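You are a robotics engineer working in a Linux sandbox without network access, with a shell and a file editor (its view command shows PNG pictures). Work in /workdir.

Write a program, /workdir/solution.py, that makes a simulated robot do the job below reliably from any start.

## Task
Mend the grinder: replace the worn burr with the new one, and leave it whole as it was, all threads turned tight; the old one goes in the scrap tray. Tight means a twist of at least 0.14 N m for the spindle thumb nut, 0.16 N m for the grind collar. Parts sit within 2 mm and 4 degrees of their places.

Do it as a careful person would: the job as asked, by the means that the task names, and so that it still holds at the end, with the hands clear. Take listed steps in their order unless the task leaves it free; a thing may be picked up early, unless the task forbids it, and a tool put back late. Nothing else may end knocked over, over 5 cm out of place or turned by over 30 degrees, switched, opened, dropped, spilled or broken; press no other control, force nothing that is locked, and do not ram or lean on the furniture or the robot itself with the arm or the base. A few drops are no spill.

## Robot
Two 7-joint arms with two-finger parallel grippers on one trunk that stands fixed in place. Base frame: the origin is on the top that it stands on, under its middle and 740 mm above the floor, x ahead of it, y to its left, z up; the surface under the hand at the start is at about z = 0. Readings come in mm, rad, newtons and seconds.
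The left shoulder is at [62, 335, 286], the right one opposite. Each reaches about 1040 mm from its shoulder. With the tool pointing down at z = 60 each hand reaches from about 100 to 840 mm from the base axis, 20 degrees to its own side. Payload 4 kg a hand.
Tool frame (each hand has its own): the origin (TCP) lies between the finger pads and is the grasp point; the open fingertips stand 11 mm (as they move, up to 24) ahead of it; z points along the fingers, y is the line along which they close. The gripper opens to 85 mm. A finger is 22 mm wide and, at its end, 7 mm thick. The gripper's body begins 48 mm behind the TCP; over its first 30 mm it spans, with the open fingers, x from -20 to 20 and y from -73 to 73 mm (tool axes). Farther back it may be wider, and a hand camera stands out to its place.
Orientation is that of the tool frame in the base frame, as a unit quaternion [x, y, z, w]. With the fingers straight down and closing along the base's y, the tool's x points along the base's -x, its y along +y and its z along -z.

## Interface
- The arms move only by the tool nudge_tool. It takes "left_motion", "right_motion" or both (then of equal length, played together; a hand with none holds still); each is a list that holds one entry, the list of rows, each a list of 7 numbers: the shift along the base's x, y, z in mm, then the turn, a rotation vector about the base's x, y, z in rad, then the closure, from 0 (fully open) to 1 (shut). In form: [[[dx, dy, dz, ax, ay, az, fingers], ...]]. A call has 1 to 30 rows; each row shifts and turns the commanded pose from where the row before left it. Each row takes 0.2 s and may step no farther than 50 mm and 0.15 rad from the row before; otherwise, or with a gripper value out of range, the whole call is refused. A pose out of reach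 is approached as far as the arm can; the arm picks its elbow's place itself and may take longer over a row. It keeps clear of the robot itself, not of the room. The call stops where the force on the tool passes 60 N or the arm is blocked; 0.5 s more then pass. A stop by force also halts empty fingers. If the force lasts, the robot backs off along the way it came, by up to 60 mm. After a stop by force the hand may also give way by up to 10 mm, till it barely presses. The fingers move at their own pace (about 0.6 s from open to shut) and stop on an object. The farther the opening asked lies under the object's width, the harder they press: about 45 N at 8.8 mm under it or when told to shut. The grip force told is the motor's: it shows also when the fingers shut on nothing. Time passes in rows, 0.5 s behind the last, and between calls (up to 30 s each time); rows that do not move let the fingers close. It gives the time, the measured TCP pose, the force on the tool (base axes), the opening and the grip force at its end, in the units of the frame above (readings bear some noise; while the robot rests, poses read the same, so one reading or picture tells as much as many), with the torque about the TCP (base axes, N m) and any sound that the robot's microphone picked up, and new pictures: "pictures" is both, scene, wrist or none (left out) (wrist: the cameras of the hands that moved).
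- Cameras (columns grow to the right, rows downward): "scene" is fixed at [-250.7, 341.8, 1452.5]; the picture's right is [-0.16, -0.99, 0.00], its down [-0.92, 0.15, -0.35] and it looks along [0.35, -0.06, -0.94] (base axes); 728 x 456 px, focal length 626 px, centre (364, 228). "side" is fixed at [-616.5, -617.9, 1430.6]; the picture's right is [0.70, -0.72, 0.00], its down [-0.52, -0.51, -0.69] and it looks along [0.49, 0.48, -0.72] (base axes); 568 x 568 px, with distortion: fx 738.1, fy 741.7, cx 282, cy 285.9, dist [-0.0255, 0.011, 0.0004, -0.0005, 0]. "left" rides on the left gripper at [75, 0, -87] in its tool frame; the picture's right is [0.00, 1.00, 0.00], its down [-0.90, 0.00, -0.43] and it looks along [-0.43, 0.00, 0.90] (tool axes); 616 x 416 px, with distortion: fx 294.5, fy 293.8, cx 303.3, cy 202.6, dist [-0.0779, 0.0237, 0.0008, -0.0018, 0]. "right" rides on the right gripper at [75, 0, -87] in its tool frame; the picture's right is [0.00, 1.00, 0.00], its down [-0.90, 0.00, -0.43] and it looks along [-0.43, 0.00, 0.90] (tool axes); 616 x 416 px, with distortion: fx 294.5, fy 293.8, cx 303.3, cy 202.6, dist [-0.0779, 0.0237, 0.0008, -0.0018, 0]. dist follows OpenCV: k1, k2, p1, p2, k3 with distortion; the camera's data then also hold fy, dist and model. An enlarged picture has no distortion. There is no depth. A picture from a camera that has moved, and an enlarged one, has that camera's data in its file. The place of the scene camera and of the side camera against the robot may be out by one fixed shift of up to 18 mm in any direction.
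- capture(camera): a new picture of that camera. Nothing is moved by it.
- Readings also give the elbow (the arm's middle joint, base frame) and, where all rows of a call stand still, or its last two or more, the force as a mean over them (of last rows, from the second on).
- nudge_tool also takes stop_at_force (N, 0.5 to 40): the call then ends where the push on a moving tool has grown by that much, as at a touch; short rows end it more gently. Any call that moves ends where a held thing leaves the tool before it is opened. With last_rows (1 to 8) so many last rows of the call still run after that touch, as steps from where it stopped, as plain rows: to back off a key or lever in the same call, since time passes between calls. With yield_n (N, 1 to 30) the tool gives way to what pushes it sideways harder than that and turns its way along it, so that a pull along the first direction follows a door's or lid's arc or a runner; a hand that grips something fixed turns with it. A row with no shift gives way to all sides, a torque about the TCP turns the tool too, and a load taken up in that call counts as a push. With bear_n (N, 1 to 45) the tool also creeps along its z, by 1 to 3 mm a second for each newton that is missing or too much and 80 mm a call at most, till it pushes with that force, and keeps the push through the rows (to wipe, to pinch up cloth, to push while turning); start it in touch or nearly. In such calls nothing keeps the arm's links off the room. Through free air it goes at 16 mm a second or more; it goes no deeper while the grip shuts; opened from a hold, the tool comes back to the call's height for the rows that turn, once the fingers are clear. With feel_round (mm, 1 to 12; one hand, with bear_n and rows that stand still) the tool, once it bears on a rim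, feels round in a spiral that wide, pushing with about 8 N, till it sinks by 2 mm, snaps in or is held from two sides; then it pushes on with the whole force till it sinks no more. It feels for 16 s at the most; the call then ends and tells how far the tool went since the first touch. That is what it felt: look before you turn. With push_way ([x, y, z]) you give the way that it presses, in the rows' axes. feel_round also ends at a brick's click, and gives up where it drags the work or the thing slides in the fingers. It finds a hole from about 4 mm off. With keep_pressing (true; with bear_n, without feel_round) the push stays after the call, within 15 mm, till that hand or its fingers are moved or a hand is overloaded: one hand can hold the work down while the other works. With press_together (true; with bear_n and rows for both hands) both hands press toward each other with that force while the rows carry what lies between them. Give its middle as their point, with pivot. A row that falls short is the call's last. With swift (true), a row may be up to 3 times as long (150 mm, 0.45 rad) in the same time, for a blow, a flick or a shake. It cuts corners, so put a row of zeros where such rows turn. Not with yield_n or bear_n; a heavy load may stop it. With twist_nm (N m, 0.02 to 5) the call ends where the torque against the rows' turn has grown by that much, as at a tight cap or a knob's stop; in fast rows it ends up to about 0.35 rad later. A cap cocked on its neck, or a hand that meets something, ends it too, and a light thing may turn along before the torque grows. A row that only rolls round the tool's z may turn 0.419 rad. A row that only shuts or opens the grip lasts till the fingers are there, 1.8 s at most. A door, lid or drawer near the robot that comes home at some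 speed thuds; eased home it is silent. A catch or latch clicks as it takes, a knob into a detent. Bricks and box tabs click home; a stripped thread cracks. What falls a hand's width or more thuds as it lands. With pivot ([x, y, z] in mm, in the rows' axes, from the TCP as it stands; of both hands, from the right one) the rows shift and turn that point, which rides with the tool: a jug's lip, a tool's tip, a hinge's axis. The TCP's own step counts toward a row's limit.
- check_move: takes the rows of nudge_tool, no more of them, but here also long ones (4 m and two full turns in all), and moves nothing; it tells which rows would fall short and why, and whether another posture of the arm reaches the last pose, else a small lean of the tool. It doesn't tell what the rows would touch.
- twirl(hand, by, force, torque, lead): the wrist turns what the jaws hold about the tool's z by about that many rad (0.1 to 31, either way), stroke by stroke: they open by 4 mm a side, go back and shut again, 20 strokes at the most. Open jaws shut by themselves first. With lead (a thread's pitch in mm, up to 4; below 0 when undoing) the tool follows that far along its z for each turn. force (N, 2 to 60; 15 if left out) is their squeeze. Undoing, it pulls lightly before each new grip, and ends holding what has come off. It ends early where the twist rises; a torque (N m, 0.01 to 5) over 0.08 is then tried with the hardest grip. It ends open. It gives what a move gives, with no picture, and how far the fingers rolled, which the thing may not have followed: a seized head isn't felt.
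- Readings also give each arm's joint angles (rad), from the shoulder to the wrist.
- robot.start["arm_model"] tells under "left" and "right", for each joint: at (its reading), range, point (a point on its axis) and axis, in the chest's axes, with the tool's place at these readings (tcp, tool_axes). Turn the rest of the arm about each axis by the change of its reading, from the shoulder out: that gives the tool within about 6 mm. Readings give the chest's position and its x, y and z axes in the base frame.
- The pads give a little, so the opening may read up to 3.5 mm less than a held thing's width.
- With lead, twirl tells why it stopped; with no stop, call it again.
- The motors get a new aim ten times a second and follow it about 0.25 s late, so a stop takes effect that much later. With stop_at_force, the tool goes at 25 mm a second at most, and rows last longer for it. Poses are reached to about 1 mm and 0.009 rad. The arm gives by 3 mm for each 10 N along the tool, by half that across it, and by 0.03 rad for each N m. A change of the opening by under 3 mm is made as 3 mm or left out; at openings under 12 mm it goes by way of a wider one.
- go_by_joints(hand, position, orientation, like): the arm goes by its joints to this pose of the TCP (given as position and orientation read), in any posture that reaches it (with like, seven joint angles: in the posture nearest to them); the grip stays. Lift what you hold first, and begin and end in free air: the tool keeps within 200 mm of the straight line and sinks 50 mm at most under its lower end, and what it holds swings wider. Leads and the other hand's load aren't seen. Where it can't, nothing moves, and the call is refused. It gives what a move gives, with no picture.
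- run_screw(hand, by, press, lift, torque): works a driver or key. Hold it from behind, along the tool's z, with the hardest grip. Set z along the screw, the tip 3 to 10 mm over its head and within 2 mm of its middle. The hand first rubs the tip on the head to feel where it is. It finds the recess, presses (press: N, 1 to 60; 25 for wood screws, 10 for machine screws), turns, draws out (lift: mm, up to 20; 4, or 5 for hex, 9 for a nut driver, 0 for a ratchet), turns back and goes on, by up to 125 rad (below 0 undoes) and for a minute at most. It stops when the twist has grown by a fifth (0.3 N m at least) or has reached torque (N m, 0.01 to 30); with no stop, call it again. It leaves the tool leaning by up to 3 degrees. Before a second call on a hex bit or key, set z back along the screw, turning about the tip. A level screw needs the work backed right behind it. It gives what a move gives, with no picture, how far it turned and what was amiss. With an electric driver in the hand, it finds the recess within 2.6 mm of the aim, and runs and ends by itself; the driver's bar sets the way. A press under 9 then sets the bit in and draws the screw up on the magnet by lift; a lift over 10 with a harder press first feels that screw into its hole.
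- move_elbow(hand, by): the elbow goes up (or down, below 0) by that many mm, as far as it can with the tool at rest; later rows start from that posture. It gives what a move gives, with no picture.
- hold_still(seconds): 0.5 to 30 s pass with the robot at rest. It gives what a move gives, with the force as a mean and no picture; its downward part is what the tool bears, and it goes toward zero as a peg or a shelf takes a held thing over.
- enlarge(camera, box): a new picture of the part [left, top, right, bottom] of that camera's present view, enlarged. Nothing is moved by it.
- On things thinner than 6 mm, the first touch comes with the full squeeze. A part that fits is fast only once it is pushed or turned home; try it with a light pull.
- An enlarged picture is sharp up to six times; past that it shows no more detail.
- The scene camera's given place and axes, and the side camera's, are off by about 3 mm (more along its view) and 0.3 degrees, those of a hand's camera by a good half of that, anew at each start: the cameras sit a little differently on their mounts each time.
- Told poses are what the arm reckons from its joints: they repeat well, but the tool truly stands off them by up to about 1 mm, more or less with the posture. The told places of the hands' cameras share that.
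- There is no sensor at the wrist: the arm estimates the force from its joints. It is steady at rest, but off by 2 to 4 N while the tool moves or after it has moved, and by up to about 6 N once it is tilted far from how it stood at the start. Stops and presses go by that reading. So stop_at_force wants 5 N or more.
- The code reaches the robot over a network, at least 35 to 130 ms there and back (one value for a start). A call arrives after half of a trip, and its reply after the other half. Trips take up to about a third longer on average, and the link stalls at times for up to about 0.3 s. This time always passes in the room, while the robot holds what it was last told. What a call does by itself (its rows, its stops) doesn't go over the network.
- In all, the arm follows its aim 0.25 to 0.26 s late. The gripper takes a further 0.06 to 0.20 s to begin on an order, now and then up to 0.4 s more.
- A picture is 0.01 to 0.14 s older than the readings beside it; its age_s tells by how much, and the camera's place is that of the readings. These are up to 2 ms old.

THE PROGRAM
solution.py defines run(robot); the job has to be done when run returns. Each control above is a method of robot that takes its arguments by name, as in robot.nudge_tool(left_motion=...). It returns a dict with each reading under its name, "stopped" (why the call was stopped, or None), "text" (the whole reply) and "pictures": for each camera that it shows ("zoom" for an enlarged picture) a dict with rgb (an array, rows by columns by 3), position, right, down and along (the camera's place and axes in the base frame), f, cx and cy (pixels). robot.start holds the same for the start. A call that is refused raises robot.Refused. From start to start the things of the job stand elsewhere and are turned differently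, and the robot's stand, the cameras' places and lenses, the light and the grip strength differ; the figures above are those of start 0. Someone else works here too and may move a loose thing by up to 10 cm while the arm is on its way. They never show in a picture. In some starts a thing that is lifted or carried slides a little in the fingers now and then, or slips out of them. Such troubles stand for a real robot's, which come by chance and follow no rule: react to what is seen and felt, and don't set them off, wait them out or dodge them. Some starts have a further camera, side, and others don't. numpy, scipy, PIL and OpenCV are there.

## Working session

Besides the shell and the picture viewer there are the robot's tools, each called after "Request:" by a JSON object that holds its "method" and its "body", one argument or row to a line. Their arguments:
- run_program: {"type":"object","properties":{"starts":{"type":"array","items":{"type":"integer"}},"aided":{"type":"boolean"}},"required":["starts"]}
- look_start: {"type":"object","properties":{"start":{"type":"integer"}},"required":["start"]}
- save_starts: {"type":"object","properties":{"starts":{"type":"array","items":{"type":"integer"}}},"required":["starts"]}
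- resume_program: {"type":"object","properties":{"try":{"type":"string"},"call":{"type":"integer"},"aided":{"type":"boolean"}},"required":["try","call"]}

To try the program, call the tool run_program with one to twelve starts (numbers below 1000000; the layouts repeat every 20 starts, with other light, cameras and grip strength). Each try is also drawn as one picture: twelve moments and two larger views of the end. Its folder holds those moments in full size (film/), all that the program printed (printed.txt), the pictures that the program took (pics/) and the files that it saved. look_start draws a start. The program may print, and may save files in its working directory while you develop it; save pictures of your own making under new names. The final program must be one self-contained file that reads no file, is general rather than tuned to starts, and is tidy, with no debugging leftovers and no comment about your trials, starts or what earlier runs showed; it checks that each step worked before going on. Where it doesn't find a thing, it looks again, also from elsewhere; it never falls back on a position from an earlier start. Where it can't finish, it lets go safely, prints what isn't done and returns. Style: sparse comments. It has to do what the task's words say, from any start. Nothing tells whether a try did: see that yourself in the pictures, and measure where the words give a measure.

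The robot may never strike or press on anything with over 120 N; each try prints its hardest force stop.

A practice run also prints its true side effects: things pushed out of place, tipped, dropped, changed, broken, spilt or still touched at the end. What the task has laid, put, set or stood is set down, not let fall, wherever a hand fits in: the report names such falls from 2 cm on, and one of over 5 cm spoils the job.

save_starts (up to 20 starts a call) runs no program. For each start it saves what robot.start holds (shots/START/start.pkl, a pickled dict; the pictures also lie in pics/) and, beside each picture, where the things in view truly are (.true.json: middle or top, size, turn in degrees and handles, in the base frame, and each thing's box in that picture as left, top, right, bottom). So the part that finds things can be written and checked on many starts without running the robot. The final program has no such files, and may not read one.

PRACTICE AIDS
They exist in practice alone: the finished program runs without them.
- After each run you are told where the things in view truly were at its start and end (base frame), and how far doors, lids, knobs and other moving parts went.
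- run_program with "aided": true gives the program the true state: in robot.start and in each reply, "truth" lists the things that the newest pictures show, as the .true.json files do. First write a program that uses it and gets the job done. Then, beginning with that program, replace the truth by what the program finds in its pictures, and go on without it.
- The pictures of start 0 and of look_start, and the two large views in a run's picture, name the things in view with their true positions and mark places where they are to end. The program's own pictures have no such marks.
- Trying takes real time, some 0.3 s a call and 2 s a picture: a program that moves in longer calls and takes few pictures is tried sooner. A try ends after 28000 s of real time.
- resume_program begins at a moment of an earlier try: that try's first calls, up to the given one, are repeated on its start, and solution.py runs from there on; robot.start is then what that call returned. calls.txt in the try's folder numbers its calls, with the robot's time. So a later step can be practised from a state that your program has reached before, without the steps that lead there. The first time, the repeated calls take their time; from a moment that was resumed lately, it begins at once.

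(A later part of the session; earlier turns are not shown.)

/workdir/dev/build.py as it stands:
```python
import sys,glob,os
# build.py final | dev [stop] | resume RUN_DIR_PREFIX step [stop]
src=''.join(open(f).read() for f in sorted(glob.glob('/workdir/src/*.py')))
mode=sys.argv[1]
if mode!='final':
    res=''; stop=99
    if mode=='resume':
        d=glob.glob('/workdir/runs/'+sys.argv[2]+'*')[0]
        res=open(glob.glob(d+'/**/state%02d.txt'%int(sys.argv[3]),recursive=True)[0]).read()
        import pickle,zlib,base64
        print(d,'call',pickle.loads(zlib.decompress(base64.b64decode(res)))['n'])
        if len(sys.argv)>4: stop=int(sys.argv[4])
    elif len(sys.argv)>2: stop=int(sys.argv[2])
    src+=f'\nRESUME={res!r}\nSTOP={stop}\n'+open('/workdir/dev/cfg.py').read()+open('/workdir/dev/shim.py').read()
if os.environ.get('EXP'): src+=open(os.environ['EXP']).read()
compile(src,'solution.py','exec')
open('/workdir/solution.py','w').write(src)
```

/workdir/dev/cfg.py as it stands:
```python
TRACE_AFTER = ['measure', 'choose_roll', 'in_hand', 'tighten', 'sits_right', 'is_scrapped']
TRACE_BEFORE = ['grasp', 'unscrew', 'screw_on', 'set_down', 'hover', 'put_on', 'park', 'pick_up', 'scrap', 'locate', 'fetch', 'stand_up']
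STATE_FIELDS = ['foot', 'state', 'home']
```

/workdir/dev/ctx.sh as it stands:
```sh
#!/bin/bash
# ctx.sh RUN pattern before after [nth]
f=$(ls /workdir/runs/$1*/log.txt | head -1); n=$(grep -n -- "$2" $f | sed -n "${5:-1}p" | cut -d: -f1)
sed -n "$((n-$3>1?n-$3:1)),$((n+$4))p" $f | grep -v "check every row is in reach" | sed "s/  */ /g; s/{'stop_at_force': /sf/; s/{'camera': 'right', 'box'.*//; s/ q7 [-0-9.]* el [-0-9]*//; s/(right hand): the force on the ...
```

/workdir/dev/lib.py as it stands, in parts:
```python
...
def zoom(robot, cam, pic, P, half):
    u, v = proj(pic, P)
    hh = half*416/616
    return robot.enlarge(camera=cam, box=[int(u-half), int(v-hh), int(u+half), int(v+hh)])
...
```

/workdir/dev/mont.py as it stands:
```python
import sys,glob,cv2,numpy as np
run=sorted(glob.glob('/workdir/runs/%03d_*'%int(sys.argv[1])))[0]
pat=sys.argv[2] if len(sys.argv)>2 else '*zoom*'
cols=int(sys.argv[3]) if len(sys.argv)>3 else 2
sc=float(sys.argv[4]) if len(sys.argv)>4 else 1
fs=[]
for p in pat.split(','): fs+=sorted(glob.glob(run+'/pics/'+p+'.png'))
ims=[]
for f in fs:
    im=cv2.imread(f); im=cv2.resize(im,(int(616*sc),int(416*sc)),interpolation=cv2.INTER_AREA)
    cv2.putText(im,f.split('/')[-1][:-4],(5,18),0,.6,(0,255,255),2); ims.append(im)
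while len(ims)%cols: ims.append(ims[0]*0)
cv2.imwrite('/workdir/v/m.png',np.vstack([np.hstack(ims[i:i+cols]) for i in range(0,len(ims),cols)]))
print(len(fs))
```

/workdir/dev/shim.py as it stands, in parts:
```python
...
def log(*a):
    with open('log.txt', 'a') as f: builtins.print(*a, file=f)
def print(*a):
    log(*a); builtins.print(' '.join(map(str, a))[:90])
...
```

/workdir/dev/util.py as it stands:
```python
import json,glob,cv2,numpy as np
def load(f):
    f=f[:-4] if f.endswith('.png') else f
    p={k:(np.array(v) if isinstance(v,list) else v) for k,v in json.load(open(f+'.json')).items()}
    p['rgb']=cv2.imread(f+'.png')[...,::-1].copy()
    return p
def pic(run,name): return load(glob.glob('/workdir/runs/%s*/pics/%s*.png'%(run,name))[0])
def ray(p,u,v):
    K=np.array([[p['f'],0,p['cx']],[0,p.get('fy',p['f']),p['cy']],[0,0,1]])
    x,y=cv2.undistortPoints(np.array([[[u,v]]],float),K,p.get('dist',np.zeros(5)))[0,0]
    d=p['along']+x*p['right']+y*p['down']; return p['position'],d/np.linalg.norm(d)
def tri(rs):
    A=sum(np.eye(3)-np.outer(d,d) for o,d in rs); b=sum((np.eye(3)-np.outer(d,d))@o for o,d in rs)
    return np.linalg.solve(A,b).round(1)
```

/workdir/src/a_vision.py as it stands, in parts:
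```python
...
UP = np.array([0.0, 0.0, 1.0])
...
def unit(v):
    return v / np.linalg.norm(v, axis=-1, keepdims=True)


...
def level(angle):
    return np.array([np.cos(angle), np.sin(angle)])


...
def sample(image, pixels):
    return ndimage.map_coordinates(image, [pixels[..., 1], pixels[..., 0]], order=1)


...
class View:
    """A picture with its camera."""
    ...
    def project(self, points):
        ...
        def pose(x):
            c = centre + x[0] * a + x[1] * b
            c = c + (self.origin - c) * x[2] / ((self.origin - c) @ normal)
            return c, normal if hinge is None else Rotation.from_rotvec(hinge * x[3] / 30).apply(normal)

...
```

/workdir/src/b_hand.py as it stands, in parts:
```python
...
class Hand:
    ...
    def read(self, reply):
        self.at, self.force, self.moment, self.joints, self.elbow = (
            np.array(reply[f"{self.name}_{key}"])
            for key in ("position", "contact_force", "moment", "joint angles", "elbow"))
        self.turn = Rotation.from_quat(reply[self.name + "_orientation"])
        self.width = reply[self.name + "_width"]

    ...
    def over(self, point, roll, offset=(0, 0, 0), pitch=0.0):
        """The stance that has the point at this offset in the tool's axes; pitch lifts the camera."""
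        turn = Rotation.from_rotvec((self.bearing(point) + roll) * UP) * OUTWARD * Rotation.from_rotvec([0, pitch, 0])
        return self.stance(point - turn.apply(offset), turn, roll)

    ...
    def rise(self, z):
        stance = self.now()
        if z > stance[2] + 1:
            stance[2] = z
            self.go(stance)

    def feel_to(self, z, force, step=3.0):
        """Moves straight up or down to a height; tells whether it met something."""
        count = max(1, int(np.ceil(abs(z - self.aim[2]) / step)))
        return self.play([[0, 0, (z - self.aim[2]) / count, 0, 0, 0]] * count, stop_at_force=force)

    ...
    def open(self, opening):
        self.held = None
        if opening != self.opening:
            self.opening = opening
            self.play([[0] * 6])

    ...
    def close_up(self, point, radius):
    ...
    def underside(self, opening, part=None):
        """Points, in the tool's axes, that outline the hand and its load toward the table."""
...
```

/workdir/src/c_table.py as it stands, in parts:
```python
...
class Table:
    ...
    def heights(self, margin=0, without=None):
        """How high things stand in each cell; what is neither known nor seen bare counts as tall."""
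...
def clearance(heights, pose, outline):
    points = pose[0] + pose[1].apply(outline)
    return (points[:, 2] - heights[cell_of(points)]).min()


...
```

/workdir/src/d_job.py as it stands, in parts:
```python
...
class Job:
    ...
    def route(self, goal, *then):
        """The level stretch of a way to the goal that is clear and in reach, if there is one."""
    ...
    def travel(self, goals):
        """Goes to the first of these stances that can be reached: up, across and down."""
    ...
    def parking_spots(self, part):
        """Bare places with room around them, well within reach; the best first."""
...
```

View /workdir/runs/021_start51/film.png

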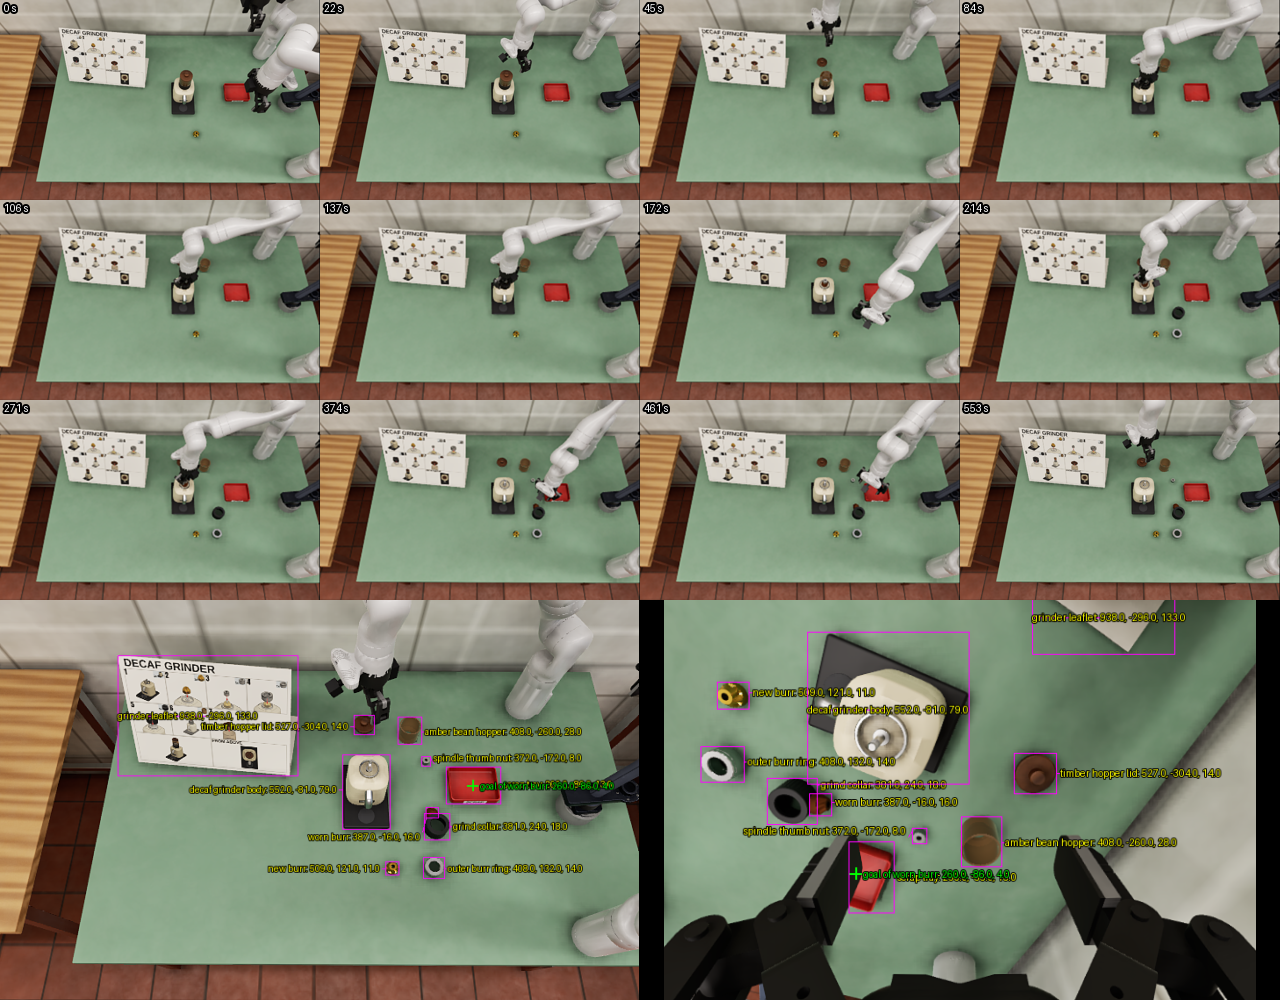

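```bash
cd /workdir && cat runs/021_start51/printed.txt | head -30; dev/ctx.sh 021_start51 "slipped" 22 8; echo; dev/ctx.sh 021_start53 "slipped" 16 8
```

```text
Setback: the worn burr slipped out of the fingers
Setback: the worn burr can't be taken where it is
Setback: the worn burr can't be taken where it is
Setback: the worn burr can't be taken where it is
Setback: the worn burr can't be taken where it is
Setback: the worn burr can't be taken where it is
Not done: take off the worn burr, fit the new burr, fit the nut, fit the ring, fit the col
 #231 t344.5 r n1 d[0. 0. 0.] a0.00 o46 -> [371.9, -171.9, 55.2] w 46.4 g 0.1 F [-0.2, -1.5, -0.8] Mz -0.21 
 #233 t346.5 r n5 d[ 0. 0. 136.9] a-0.00 o46 -> [372.1, -172.2, 192.3] w 46.4 g 0.0 F [-0.3, 0.5, -0.4] Mz 0.03 
 #234 t348.0 r n5 d[137.3 49.7 28. ] a-0.04 o46 -> [509.5, -122.3, 219.7] w 46.4 g 0.1 F [-2.1, 0.7, -0.3] Mz -0.01 
 #235 t348.0 enlarge 
 < find_face (worn burr [ 549.94 -102.94 148. ] 12) = ([ 549.58 -103.11 146.34] [0. 0. 1.] 1.00)
 < measure (worn burr [ 549.94 -102.94 126. ]) = ([ 549.85 -102.96 126. ] 124.34)
 > grasp (worn burr 0)
 #236 t349.3 r n3 d[40.5 19.3 0. ] a-0.00 o46 -> [550.3, -103.1, 219.4] w 46.4 g 0.2 F [-0.7, 0.1, -0.2] Mz -0.09 
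 #237 t350.3 r n2 d[ -0.1 0. -41.9] a0.00 o46 -> [549.7, -103.1, 178.0] w 46.4 g 0.0 F [0.1, 0.0, -0.7] Mz -0.05 
 #238 t352.0 r n6 d[ 0. 0. -25.5] a0.00 o46 sf9} -> [549.7, -102.9, 152.2] w 46.4 g 0.1 F [1.9, 0.3, -1.1] Mz -0.08 
 #239 t352.9 r n1 d[0. 0. 0.] a0.00 o18 -> [549.7, -102.9, 152.4] w 32.0 g 43.8 F [1.6, 0.4, -0.6] Mz -0.09 
 #240 t353.9 r n2 d[0. 0. 7.9] a0.00 o18 sf40} -> [549.6, -103.0, 160.5] w 32.0 g 43.3 F [0.2, -1.0, -1.3] Mz -0.07 
 TRUTH worn burr [550.0, -103.0, 145.0] 0 175.0
 #241 t355.0 r n3 d[ 0. -0. 36.] a0.00 o18 -> [550.1, -102.7, 197.2] w 32.0 g 43.9 F [1.0, 0.6, -0.9] Mz -0.09 
 TRUTH worn burr [550.0, -103.0, 182.0] 0 175.0
 > scrap (worn burr)
 > hover ([255.98 -84.18])
 TRUTH worn burr [550.0, -103.0, 181.0] 0 175.0
 #243 t357.2 r n12 d[-299.4 12. 85.8] a0.47 o18 -> [382.3, -68.9, 242.6] w 18.4 g 0.0 F [0.4, -0.1, -2.7] Mz -0.24 ['heard: thud', 'stopped in row 7 (right hand): the held thing left the too
 TRUTH worn burr [387.0, -16.0, 16.0] 90 -165.0
Setback: the worn burr slipped out of the fingers
 #244 t358.4 r n1 d[0. 0. 0.] a0.00 o32 -> [382.5, -68.9, 242.5] w 32.3 g 0.1 F [0.2, -0.7, -2.7] Mz -0.16 
 #245 t359.3 r n2 d[ 0. -0. 37.4] a-0.00 o32 -> [382.1, -69.3, 279.9] w 32.3 g 0.0 F [0.3, 0.5, -0.3] Mz -0.02 
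 > locate (worn burr)
 #246 t360.6 r n1 d[0. 0. 0.] a0.00 o85 -> [382.2, -69.3, 279.6] w 85.1 g 0.1 F [0.3, 0.4, -0.3] Mz -0.03 
 > hover ([382.3 -68.9])
 #247 t361.5 r n1 d[-6.9 -5.4 2.3] a0.00 o85 -> [375.8, -74.0, 282.9] w 85.1 g 0.0 F [1.5, 0.0, 0.3] Mz -0.06 
 #248 t361.5 capture {'camera': 'right'}
 < hover ([382.3 -68.9]) = view

 #550 t803.8 enlarge 
 < find_face (hopper [413.32 -48.64 56. ] 24) = ([412.86 -49.32 51.69] [0. 0. 1.] 1.00)
 < measure (hopper [413.32 -48.64 0. ] (0.00)) = ([413.5 -48.84 0. ] -4.31)
 > grasp (hopper 0.00)
 #551 t805.2 r n3 d[35.1 28.3 0. ] a-0.00 o80 -> [413.5, -48.4, 127.7] w 80.0 g 0.1 F [-0.7, -0.3, -0.4] Mz -0.06 
 #552 t806.3 r n2 d[ 0. -0.1 -41.9] a0.00 o80 -> [413.4, -49.0, 85.6] w 80.0 g 0.0 F [-0.9, -0.4, -1.1] Mz 0.08 
 #553 t808.5 r n8 d[ 0. 0. -36.9] a0.00 o80 sf9} -> [413.4, -49.0, 48.7] w 80.0 g 0.0 F [0.1, -0.8, -2.1] Mz -0.04 
 #554 t809.7 r n1 d[0. 0. 0.] a0.00 o44 -> [413.6, -49.1, 48.8] w 56.8 g 38.9 F [-0.2, -0.8, -1.6] Mz -0.05 
 TRUTH hopper [414.0, -49.0, 28.0] 0 -130.0
 > put_on (hopper collar)
 #555 t809.7 enlarge 
 < find_face (hopper [413.6 -49.1 55.8] 8) = ([417.08 -46.55 56. ] [0. 0. 1.] 0.76)
 < in_hand (hopper) = [ 4.86 -1.25 -7. ]
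 #557 t812.0 r n7 d[ 0. 0. 175.] a0.00 o44 -> [413.0, -48.8, 199.7] w 44.0 g 0.0 F [-0.4, -0.6, -1.1] Mz -0.14 ['heard: thud', 'stopped in row 6 (right hand): the held thing left the tool; t
 TRUTH hopper [318.0, -19.0, 29.0] 91 -107.0
Setback: the hopper slipped out of the fingers
 #558 t813.0 r n1 d[0. 0. 0.] a0.00 o58 -> [413.2, -48.7, 199.6] w 57.9 g 0.0 F [-0.5, -0.7, -1.4] Mz -0.13 
 TRUTH hopper [316.0, -18.0, 29.0] 90 -107.0
 #559 t814.2 r n3 d[ 0. -0. 59.9] a0.00 o58 -> [412.5, -49.3, 260.4] w 57.9 g 0.1 F [-0.6, -0.4, -0.8] Mz -0.14 
 > locate (hopper)
 #560 t815.2 r n1 d[0. 0. 0.] a0.00 o85 -> [412.7, -48.9, 259.6] w 85.1 g 0.2 F [-1.0, -0.1, -0.7] Mz -0.11 
 > hover ([413. -48.8])
 #562 t816.5 r n2 d[-6.6 -5.3 22.5] a0.00 o85 -> [406.6, -54.6, 282.1] w 85.1 g 0.1 F [-1.0, -0.4, -0.5] Mz -0.03 
```

```bash
cd /workdir && grep -n "TRUTH\|STEP" runs/021_start45/log.txt | awk '/STEP 7/{exit} {a[$3 $4 ~ /burr/ ? $3 $4 : $3]=$0} END{for(k in a) print a[k]}'; grep "camera \[" runs/021_start45/log.txt; python3 - <<'E'
import json,glob
f=sorted(glob.glob('/workdir/shots/5/pics/*.true.json'))[0]
print(json.dumps(json.load(open(f)))[:1500])
E
cat > dev/e_flip.py <<'E'

def tip_of(w): return np.sqrt(57**2 - (w / 2 - 5.3) ** 2) - 32.2
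def shots(job, c, R, tag):
    h = job.hand
    for roll in (-1.57, 0, 1.57):
        job.travel([h.over(c, roll, (0, 0, 70)), h.over(c, roll, (0, 0, 120))])
        h.close_up(c, R); log('SHOT', tag, job.robot.n, roll)
def experiment(job, spy):
    h = job.hand
    waist = {'lid': 9, 'hopper': 31, 'collar': 18, 'ring': 15, 'nut': 7.5, 'new burr': 6, 'worn burr': 6}
    for part in [job.covers[i] for i in (3, 2, 1, 4, 0)] + [job.new]:
        try:
            c = part.foot + waist[part.name] * UP
            w = 2 * part.radius
            d = min(10, (c[2] - 1.5 - 11 * np.sin(0.61)) / np.cos(0.61))
            off = np.array([0, 0, tip_of(w) - d])
            op = min(w + 20, 85)
            h.open(op)
            H = job.table.heights(4, without=part)
            def ok(s, o=op): return clearance(H, h.pose(s), h.underside(o)) > 0 and job.route(s) is not None
            roll = next(r for r in (1.57, -1.57, 1.2, -1.2, 1.9, -1.9, 0.8, -0.8, 0) if ok(h.over(c, r, off, -0.61)))
            job.travel([h.over(c + 50 * UP, roll, off, -0.61)])
            log('PICK', part.name, roll, h.joints)
            h.feel_to(h.over(c, roll, off, -0.61)[2], 12, 5)
            h.open(w - 14)
            h.rise(150)
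            z = max(part.radius + 0.5, 1.5 + d * np.cos(0.96) + 11 * np.sin(0.96))
            part.state = 'held'
            spot, roll = next((s, r) for s in job.parking_spots(part) for r in (np.sign(roll or 1) * 1.57, -np.sign(roll or 1) * 1.57) if ok(h.over(s + z * UP, r, off, 0.96)))
            job.travel([h.over(spot + (z + 16) * UP, roll, off, 0.96)])
            log('PLACE', part.name, roll, h.joints)
            h.feel_to(h.aim[2] - 22, 7)
            h.open(op)
            h.rise(120)
            part.state, part.foot = 'loose', spot
            part.height = max(part.height, w)
            h.open(85)
            shots(job, spot + part.radius * UP, part.radius * 1.5 + 12, part.name)
        except (Setback, StopIteration) as e:
            print('fail', part.name, repr(e)); h.rise(200)
E
EXP=dev/e_flip.py python3 dev/build.py resume 021_start45 7
```

```text
342:        TRUTH nut [408.0, 36.0, 8.0] 0 -124.0
118:        TRUTH hopper [548.0, -52.0, 28.0] 0 -111.0
1:        TRUTH new burr [233.0, -6.0, 11.0] 0 176.0
5:        TRUTH body [319.0, 187.0, 79.0] 0 -79.0
74:        TRUTH lid [496.0, 48.0, 14.0] 0 -100.0
380:        TRUTH worn burr [404.0, -96.0, 15.0] 0 -106.0
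230:        TRUTH ring [279.0, -61.0, 14.0] 0 -89.0
16:        TRUTH leaflet [404.0, 534.0, 133.0] 0 -88.0
345:STEP 6 take off the worn burr call 230 t 366.5 cpu 9.8
6:STEP 0 find the grinder call 0 t 0 cpu 0.5
15:        TRUTH tray [407.0, -92.0, 13.0] 0 -79.0
193:        TRUTH collar [317.0, 41.0, 18.0] 0 175.0
  camera [-1.62  0.69  0.  ] axis [341.03 191.23] front yaw -80.0 tray (array([402.33, -93.75]), array([-0.19,  0.98])) burr [227.34  -3.66   0.  ]
{"time_s": 0.0, "things": [{"name": "new burr", "centre": [233.0, -6.0, 11.0], "size": [32.0, 32.0, 22.0], "yaw": 176.0, "tilt": 0, "foot_top_z": [0.0, 22.0], "box": [140, 74, 163, 95]}, {"name": "amber bean hopper", "centre": [341.0, 191.0, 179.0], "size": [58.0, 58.0, 56.0], "yaw": -79.0, "tilt": 0, "foot_top_z": [151.0, 207.0], "box": [235, 154, 283, 189]}, {"name": "timber hopper lid", "centre": [341.0, 191.0, 215.0], "size": [59.0, 59.0, 28.0], "yaw": -79.0, "tilt": 0, "foot_top_z": [201.0, 229.0], "box": [229, 165, 280, 214]}, {"name": "grind collar", "centre": [341.0, 191.0, 139.0], "size": [59.0, 59.0, 36.0], "yaw": -79.0, "tilt": 0, "foot_top_z": [121.0, 157.0], "box": [240, 146, 285, 181]}, {"name": "decaf scrap", "top": [407.0, -92.0, 4.0], "size": [124.0, 94.0], "yaw": -79.0}, {"name": "decaf grinder body", "centre": [319.0, 187.0, 79.0], "size": [120.0, 185.0, 158.0], "yaw": -79.0, "tilt": 0, "foot_top_z": [0.0, 158.0], "box": [219, 72, 312, 192]}, {"name": "scrap tray", "centre": [407.0, -92.0, 13.0], "size": [130.0, 100.0, 25.0], "yaw": -79.0, "tilt": 0, "foot_top_z": [0.0, 25.0], "box": [81, 150, 167, 213]}]}
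/workdir/runs/021_start45 call 258
```

Request:
{"method": "resume_program", "body": {
  "try": "021_start45",
  "call": 258,
  "aided": true
}}

```text
start 45: the program ran to its end; ended at 654 s after 172 calls; force stops 0; side effects: none; picture: runs/022_start45/film.png
truly, at the start (base frame, mm): new burr middle [233.0, -6.0, 11.0], turned 176.0 degrees; amber bean hopper middle [341.0, 191.0, 179.0], turned -79.0 degrees; timber hopper lid middle [341.0, 191.0, 215.0], turned -79.0 degrees; grind collar middle [341.0, 191.0, 139.0], turned -79.0 degrees; decaf scrap top [407.0, -92.0, 4.0], turned -79.0 degrees; decaf grinder body middle [319.0, 187.0, 79.0], turned -79.0 degrees
truly, at the end (base frame, mm): new burr middle [239.0, -17.0, 11.0], turned 178.0 degrees; outer burr ring middle [283.0, -58.0, 24.0], turned -129.0 degrees; amber bean hopper middle [562.0, -42.0, 28.0], turned -149.0 degrees; timber hopper lid middle [473.0, 69.0, 29.0], turned 45.0 degrees; spindle thumb nut middle [536.0, -152.0, 10.0], turned 20.0 degrees; grind collar middle [313.0, 38.0, 30.0], turned -124.0 degrees; worn burr middle [404.0, -96.0, 15.0], turned -105.0 degrees; decaf scrap top [407.0, -92.0, 4.0], turned -79.0 degrees; scrap tray middle [407.0, -92.0, 13.0], turned -79.0 degrees; decaf grinder body middle [319.0, 187.0, 79.0], turned -79.0 degrees
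```

```bash
cd /workdir && grep -v "check every" runs/022_start45/log.txt | grep "TRUTH\|PICK\|PLACE\|SHOT\|fail\|check" | cut -c1-260 | awk '!/TRUTH/ || $0 !~ /1[0-9][0-9]\.0\]|2[0-9][0-9]\.0\]/' | head -90; python3 dev/mont.py 22 '*zoom*' 3 0.8
```

```text
        TRUTH new burr [233.0, -6.0, 11.0] 0 176.0
        TRUTH hopper [548.0, -52.0, 28.0] 0 -111.0
        TRUTH lid [496.0, 48.0, 14.0] 0 -100.0
        TRUTH collar [317.0, 41.0, 18.0] 0 175.0
        TRUTH worn burr [404.0, -96.0, 15.0] 0 -105.0
        TRUTH tray [407.0, -92.0, 13.0] 0 -79.0
        TRUTH body [319.0, 187.0, 79.0] 0 -79.0
PICK ring 1.57 [1.51 0.67 0.2  2.05 0.6  0.81 0.63]
PLACE ring 1.57 [-0.14  1.08 -0.57  1.85 -0.34  0.92  2.44]
        TRUTH ring [283.0, -58.0, 24.0] 90 -129.0
SHOT ring 280 -1.57
SHOT ring 283 0
SHOT ring 286 1.57
PICK collar 1.57 [1.45 0.79 0.17 1.72 0.56 0.95 0.82]
        TRUTH collar [317.0, 40.0, 18.0] 0 175.0
        TRUTH collar [315.0, 41.0, 47.0] 90 -124.0
PLACE collar 1.57 [ 0.15  1.11 -0.49  1.56 -0.44  1.07  2.37]
        TRUTH collar [315.0, 41.0, 30.0] 90 -124.0
        TRUTH collar [313.0, 38.0, 30.0] 90 -124.0
SHOT collar 308 -1.57
        TRUTH nut [408.0, 36.0, 8.0] 0 -123.0
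SHOT collar 312 0
SHOT collar 315 1.57
PICK hopper 1.57 [ 0.8   0.94 -0.06  1.28  0.67  1.22  0.93]
        TRUTH hopper [539.0, -53.0, 86.0] 90 -150.0
        TRUTH hopper [538.0, -53.0, 45.0] 90 -150.0
PLACE hopper 1.57 [-0.25  1.33 -0.77  1.15 -0.14  1.2   2.02]
        TRUTH hopper [538.0, -53.0, 29.0] 90 -150.0
        TRUTH hopper [548.0, -48.0, 29.0] 90 -150.0
        TRUTH hopper [560.0, -41.0, 29.0] 90 -150.0
SHOT hopper 335 -1.57
SHOT hopper 339 0
SHOT hopper 342 1.57
PICK nut -1.9 [ 0.3   0.79 -0.19  1.73 -0.69  0.8  -0.97]
PLACE nut 1.57 [-0.56  1.38 -0.94  1.3   0.07  1.13  1.92]
        TRUTH nut [536.0, -152.0, 10.0] 90 20.0
SHOT nut 365 -1.57
SHOT nut 369 0
SHOT nut 372 1.57
PICK lid -1.2 [ 0.42  1.15 -0.07  0.85 -0.42  1.53 -0.84]
        TRUTH lid [463.0, 60.0, 46.0] 90 45.0
PLACE lid 1.57 [-0.    1.36 -0.85  1.1  -0.06  1.24  1.95]
        TRUTH hopper [561.0, -42.0, 28.0] 90 -150.0
        TRUTH lid [464.0, 61.0, 33.0] 89 45.0
        TRUTH hopper [562.0, -42.0, 28.0] 90 -149.0
        TRUTH lid [473.0, 69.0, 29.0] 90 45.0
SHOT lid 394 -1.57
SHOT lid 398 0
SHOT lid 401 1.57
PICK new burr 1.2 [ 1.41  0.77 -0.13  1.77  0.57  1.14  0.41]
        TRUTH new burr [238.0, -16.0, 11.0] 0 178.0
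        TRUTH new burr [239.0, -17.0, 11.0] 0 178.0
PLACE new burr 1.57 [-0.34  1.38 -0.72  0.94 -0.17  1.33  2.01]
SHOT new burr 423 -1.57
SHOT new burr 427 0
SHOT new burr 430 1.57
19
```

View /workdir/v/m.png

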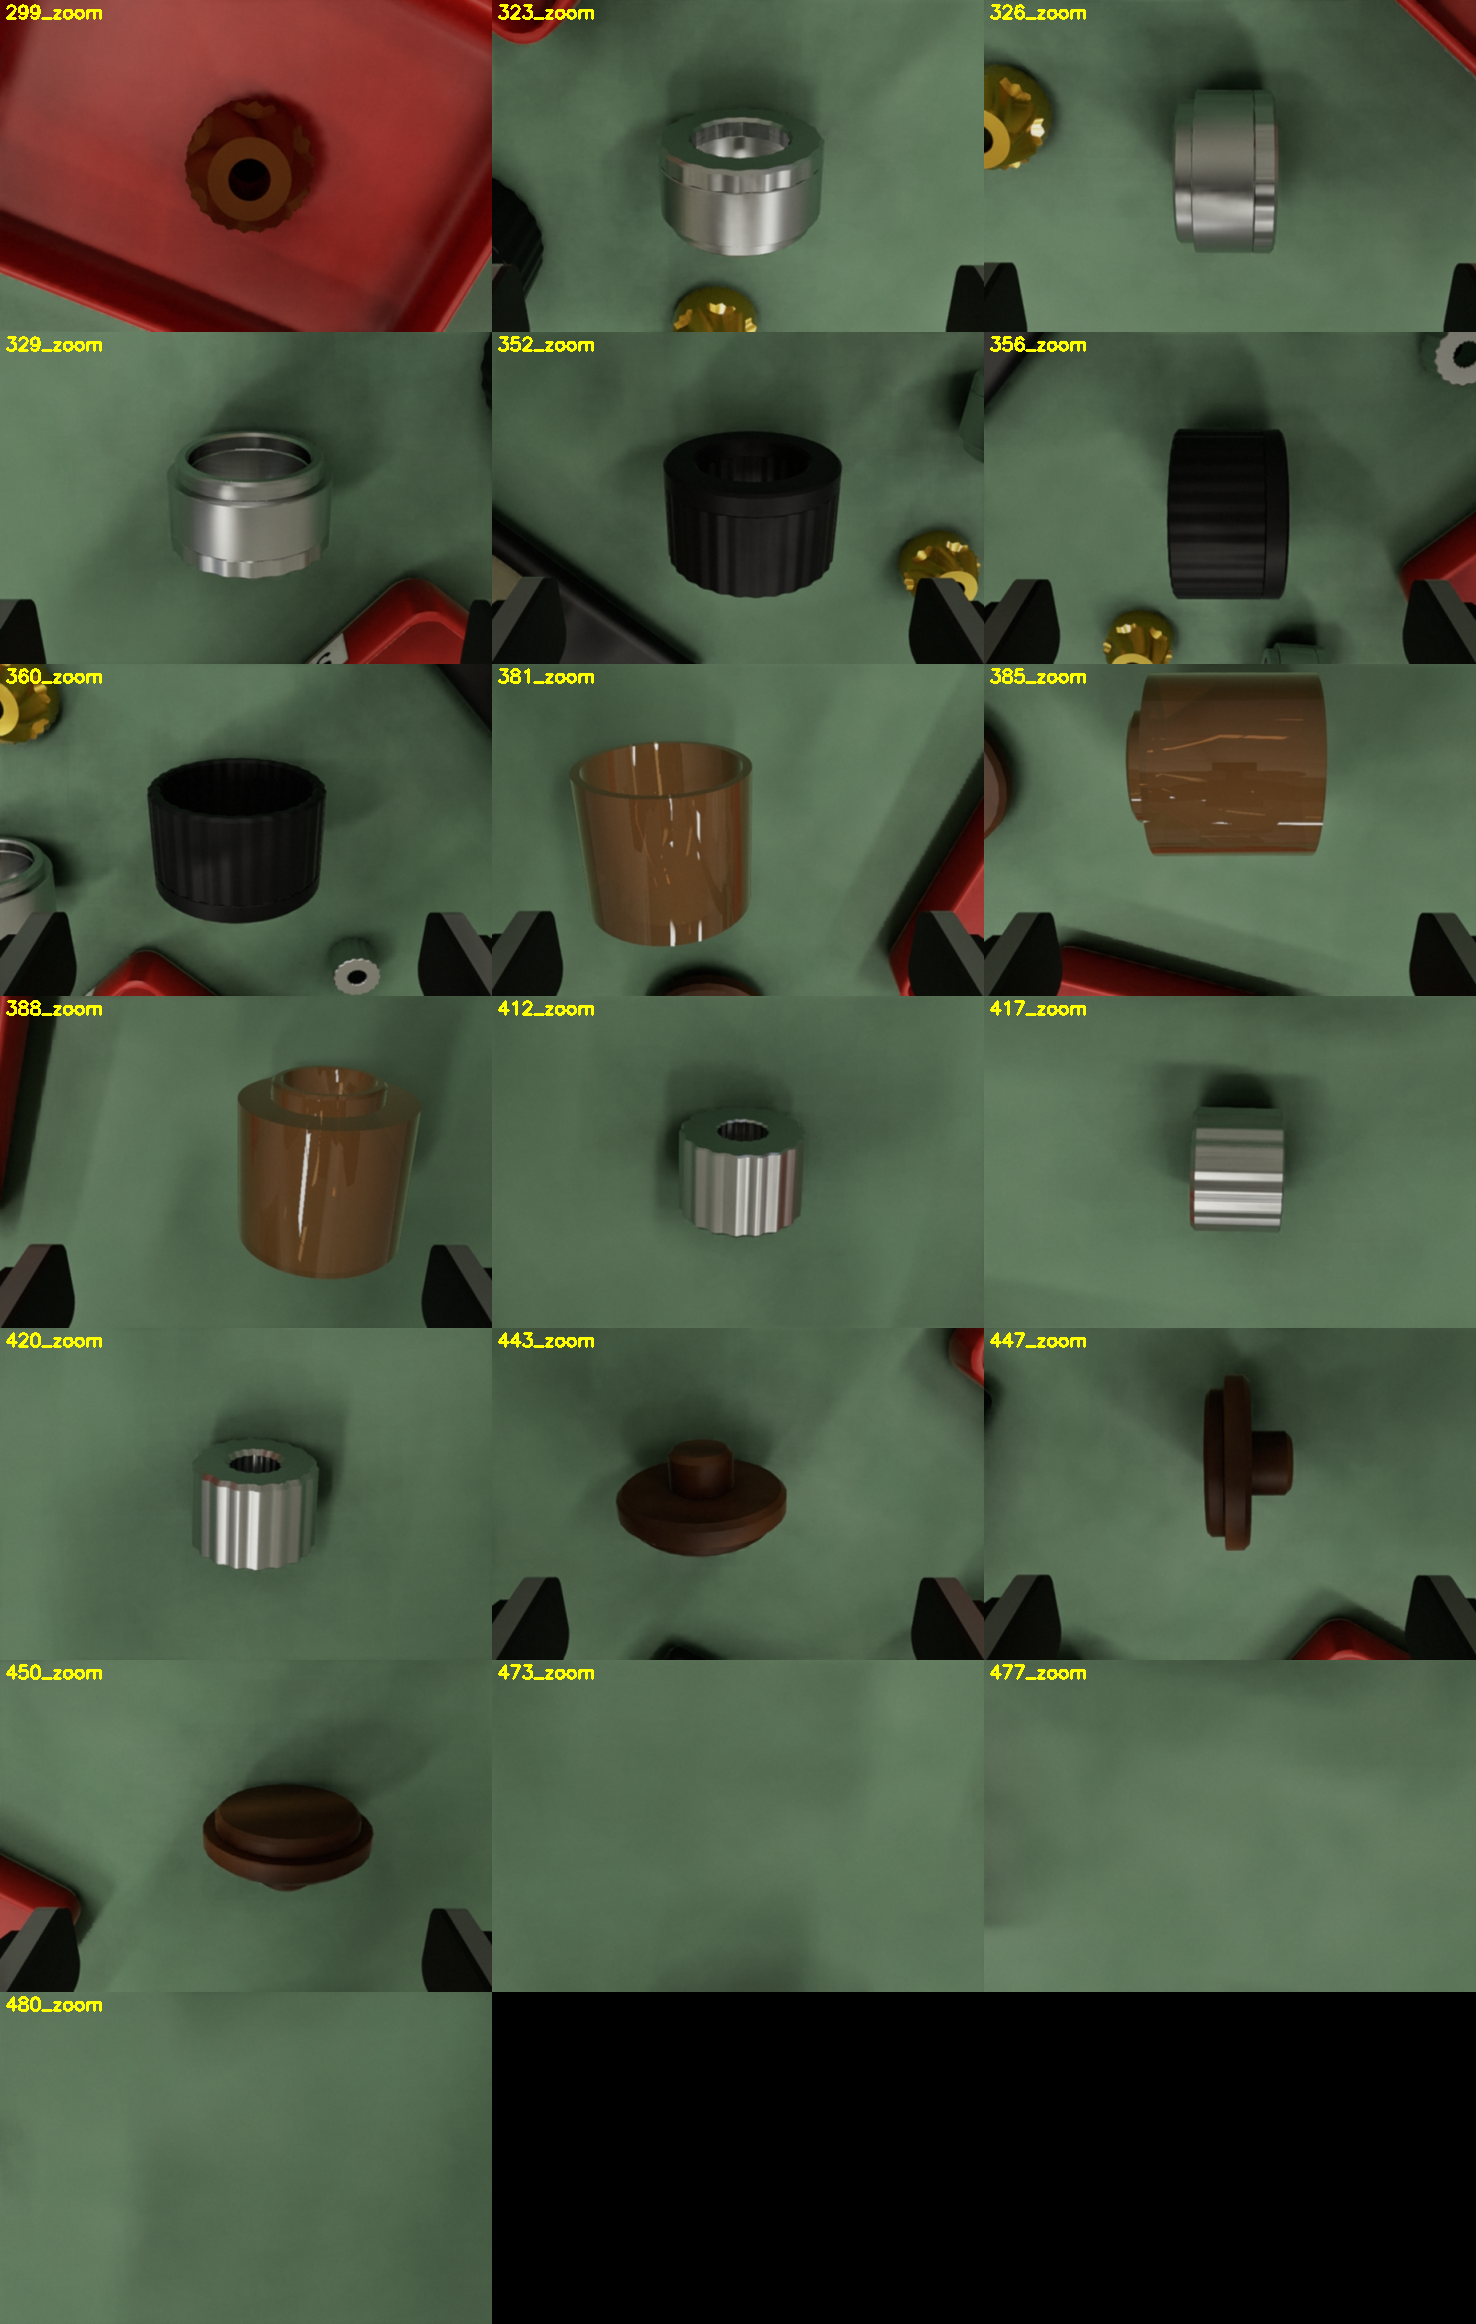

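```bash
cd /workdir && ls runs/021_start51/pics | grep png | tail -40 | tr '\n' ' '; python3 - <<'E'
import sys; sys.path.insert(0,'dev')
from util import *
exec(open('src/a_vision.py').read())
def side(run,n,c,head,S=7,W=36):
    v=View(pic(run,n)); a=np.array([*level(np.radians(head)),0]); c=np.array(c,float)
    b=unit(np.cross(a,c-v.origin))
    i,j=np.mgrid[-W:W:1/S,-W:W:1/S]
    px=v.project(c+j[...,None]*a+i[...,None]*b)
    im=np.dstack([sample(v.rgb[...,k],px) for k in range(3)])
    im=(255*(im/255)**0.55).astype(np.uint8)[...,::-1].copy()
    for t in range(-W+W%5,W,5):
        x=int((t+W)*S); cv2.line(im,(x,0),(x,8 if t%10 else 16),(0,255,255),1); cv2.line(im,(0,x),(8 if t%10 else 16,x),(0,255,255),1)
    return im
sh=np.array([62,-335])
ims=[]
for n,c,S,W in [('326',[283,-58,23.5],7,36),('356',[313,38,29.6],7,36),('385',[560,-41,29],7,36),('447',[473,69,29.5],7,36),('417',[536,-152,10.3],14,18)]:
    d=np.array(c[:2])-sh; ims.append(side('022',n,c,np.degrees(np.arctan2(d[1],d[0]))+90,S,W))
import glob
f=sorted(glob.glob('runs/021_start51/pics/*zoom.png'))[-1]
im=cv2.imread(f); im=(255*(im/255)**0.55).astype(np.uint8); ims.append(cv2.resize(im[58:358,158:458],(504,504)))
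cv2.imwrite('v/m.png',np.vstack([np.hstack(ims[:3]),np.hstack(ims[3:])]))
E
```

```text
411_zoom.png 416_right.png 420_zoom.png 424_zoom.png 427_right.png 430_right.png 433_zoom.png 435_zoom.png 439_zoom.png 442_right.png 446_right.png 450_zoom.png 456_zoom.png 460_zoom.png 463_right.png 467_zoom.png 472_zoom.png 476_right.png 480_zoom.png 483_zoom.png 486_right.png 490_zoom.png 494_right.png 498_zoom.png 500_zoom.png 501_right.png 503_zoom.png 504_right.png 510_zoom.png 511_right.png 513_zoom.png 517_right.png 521_zoom.png 527_zoom.png 531_right.png 535_zoom.png 537_zoom.png 538_right.png 540_zoom.png 541_right.png 
```

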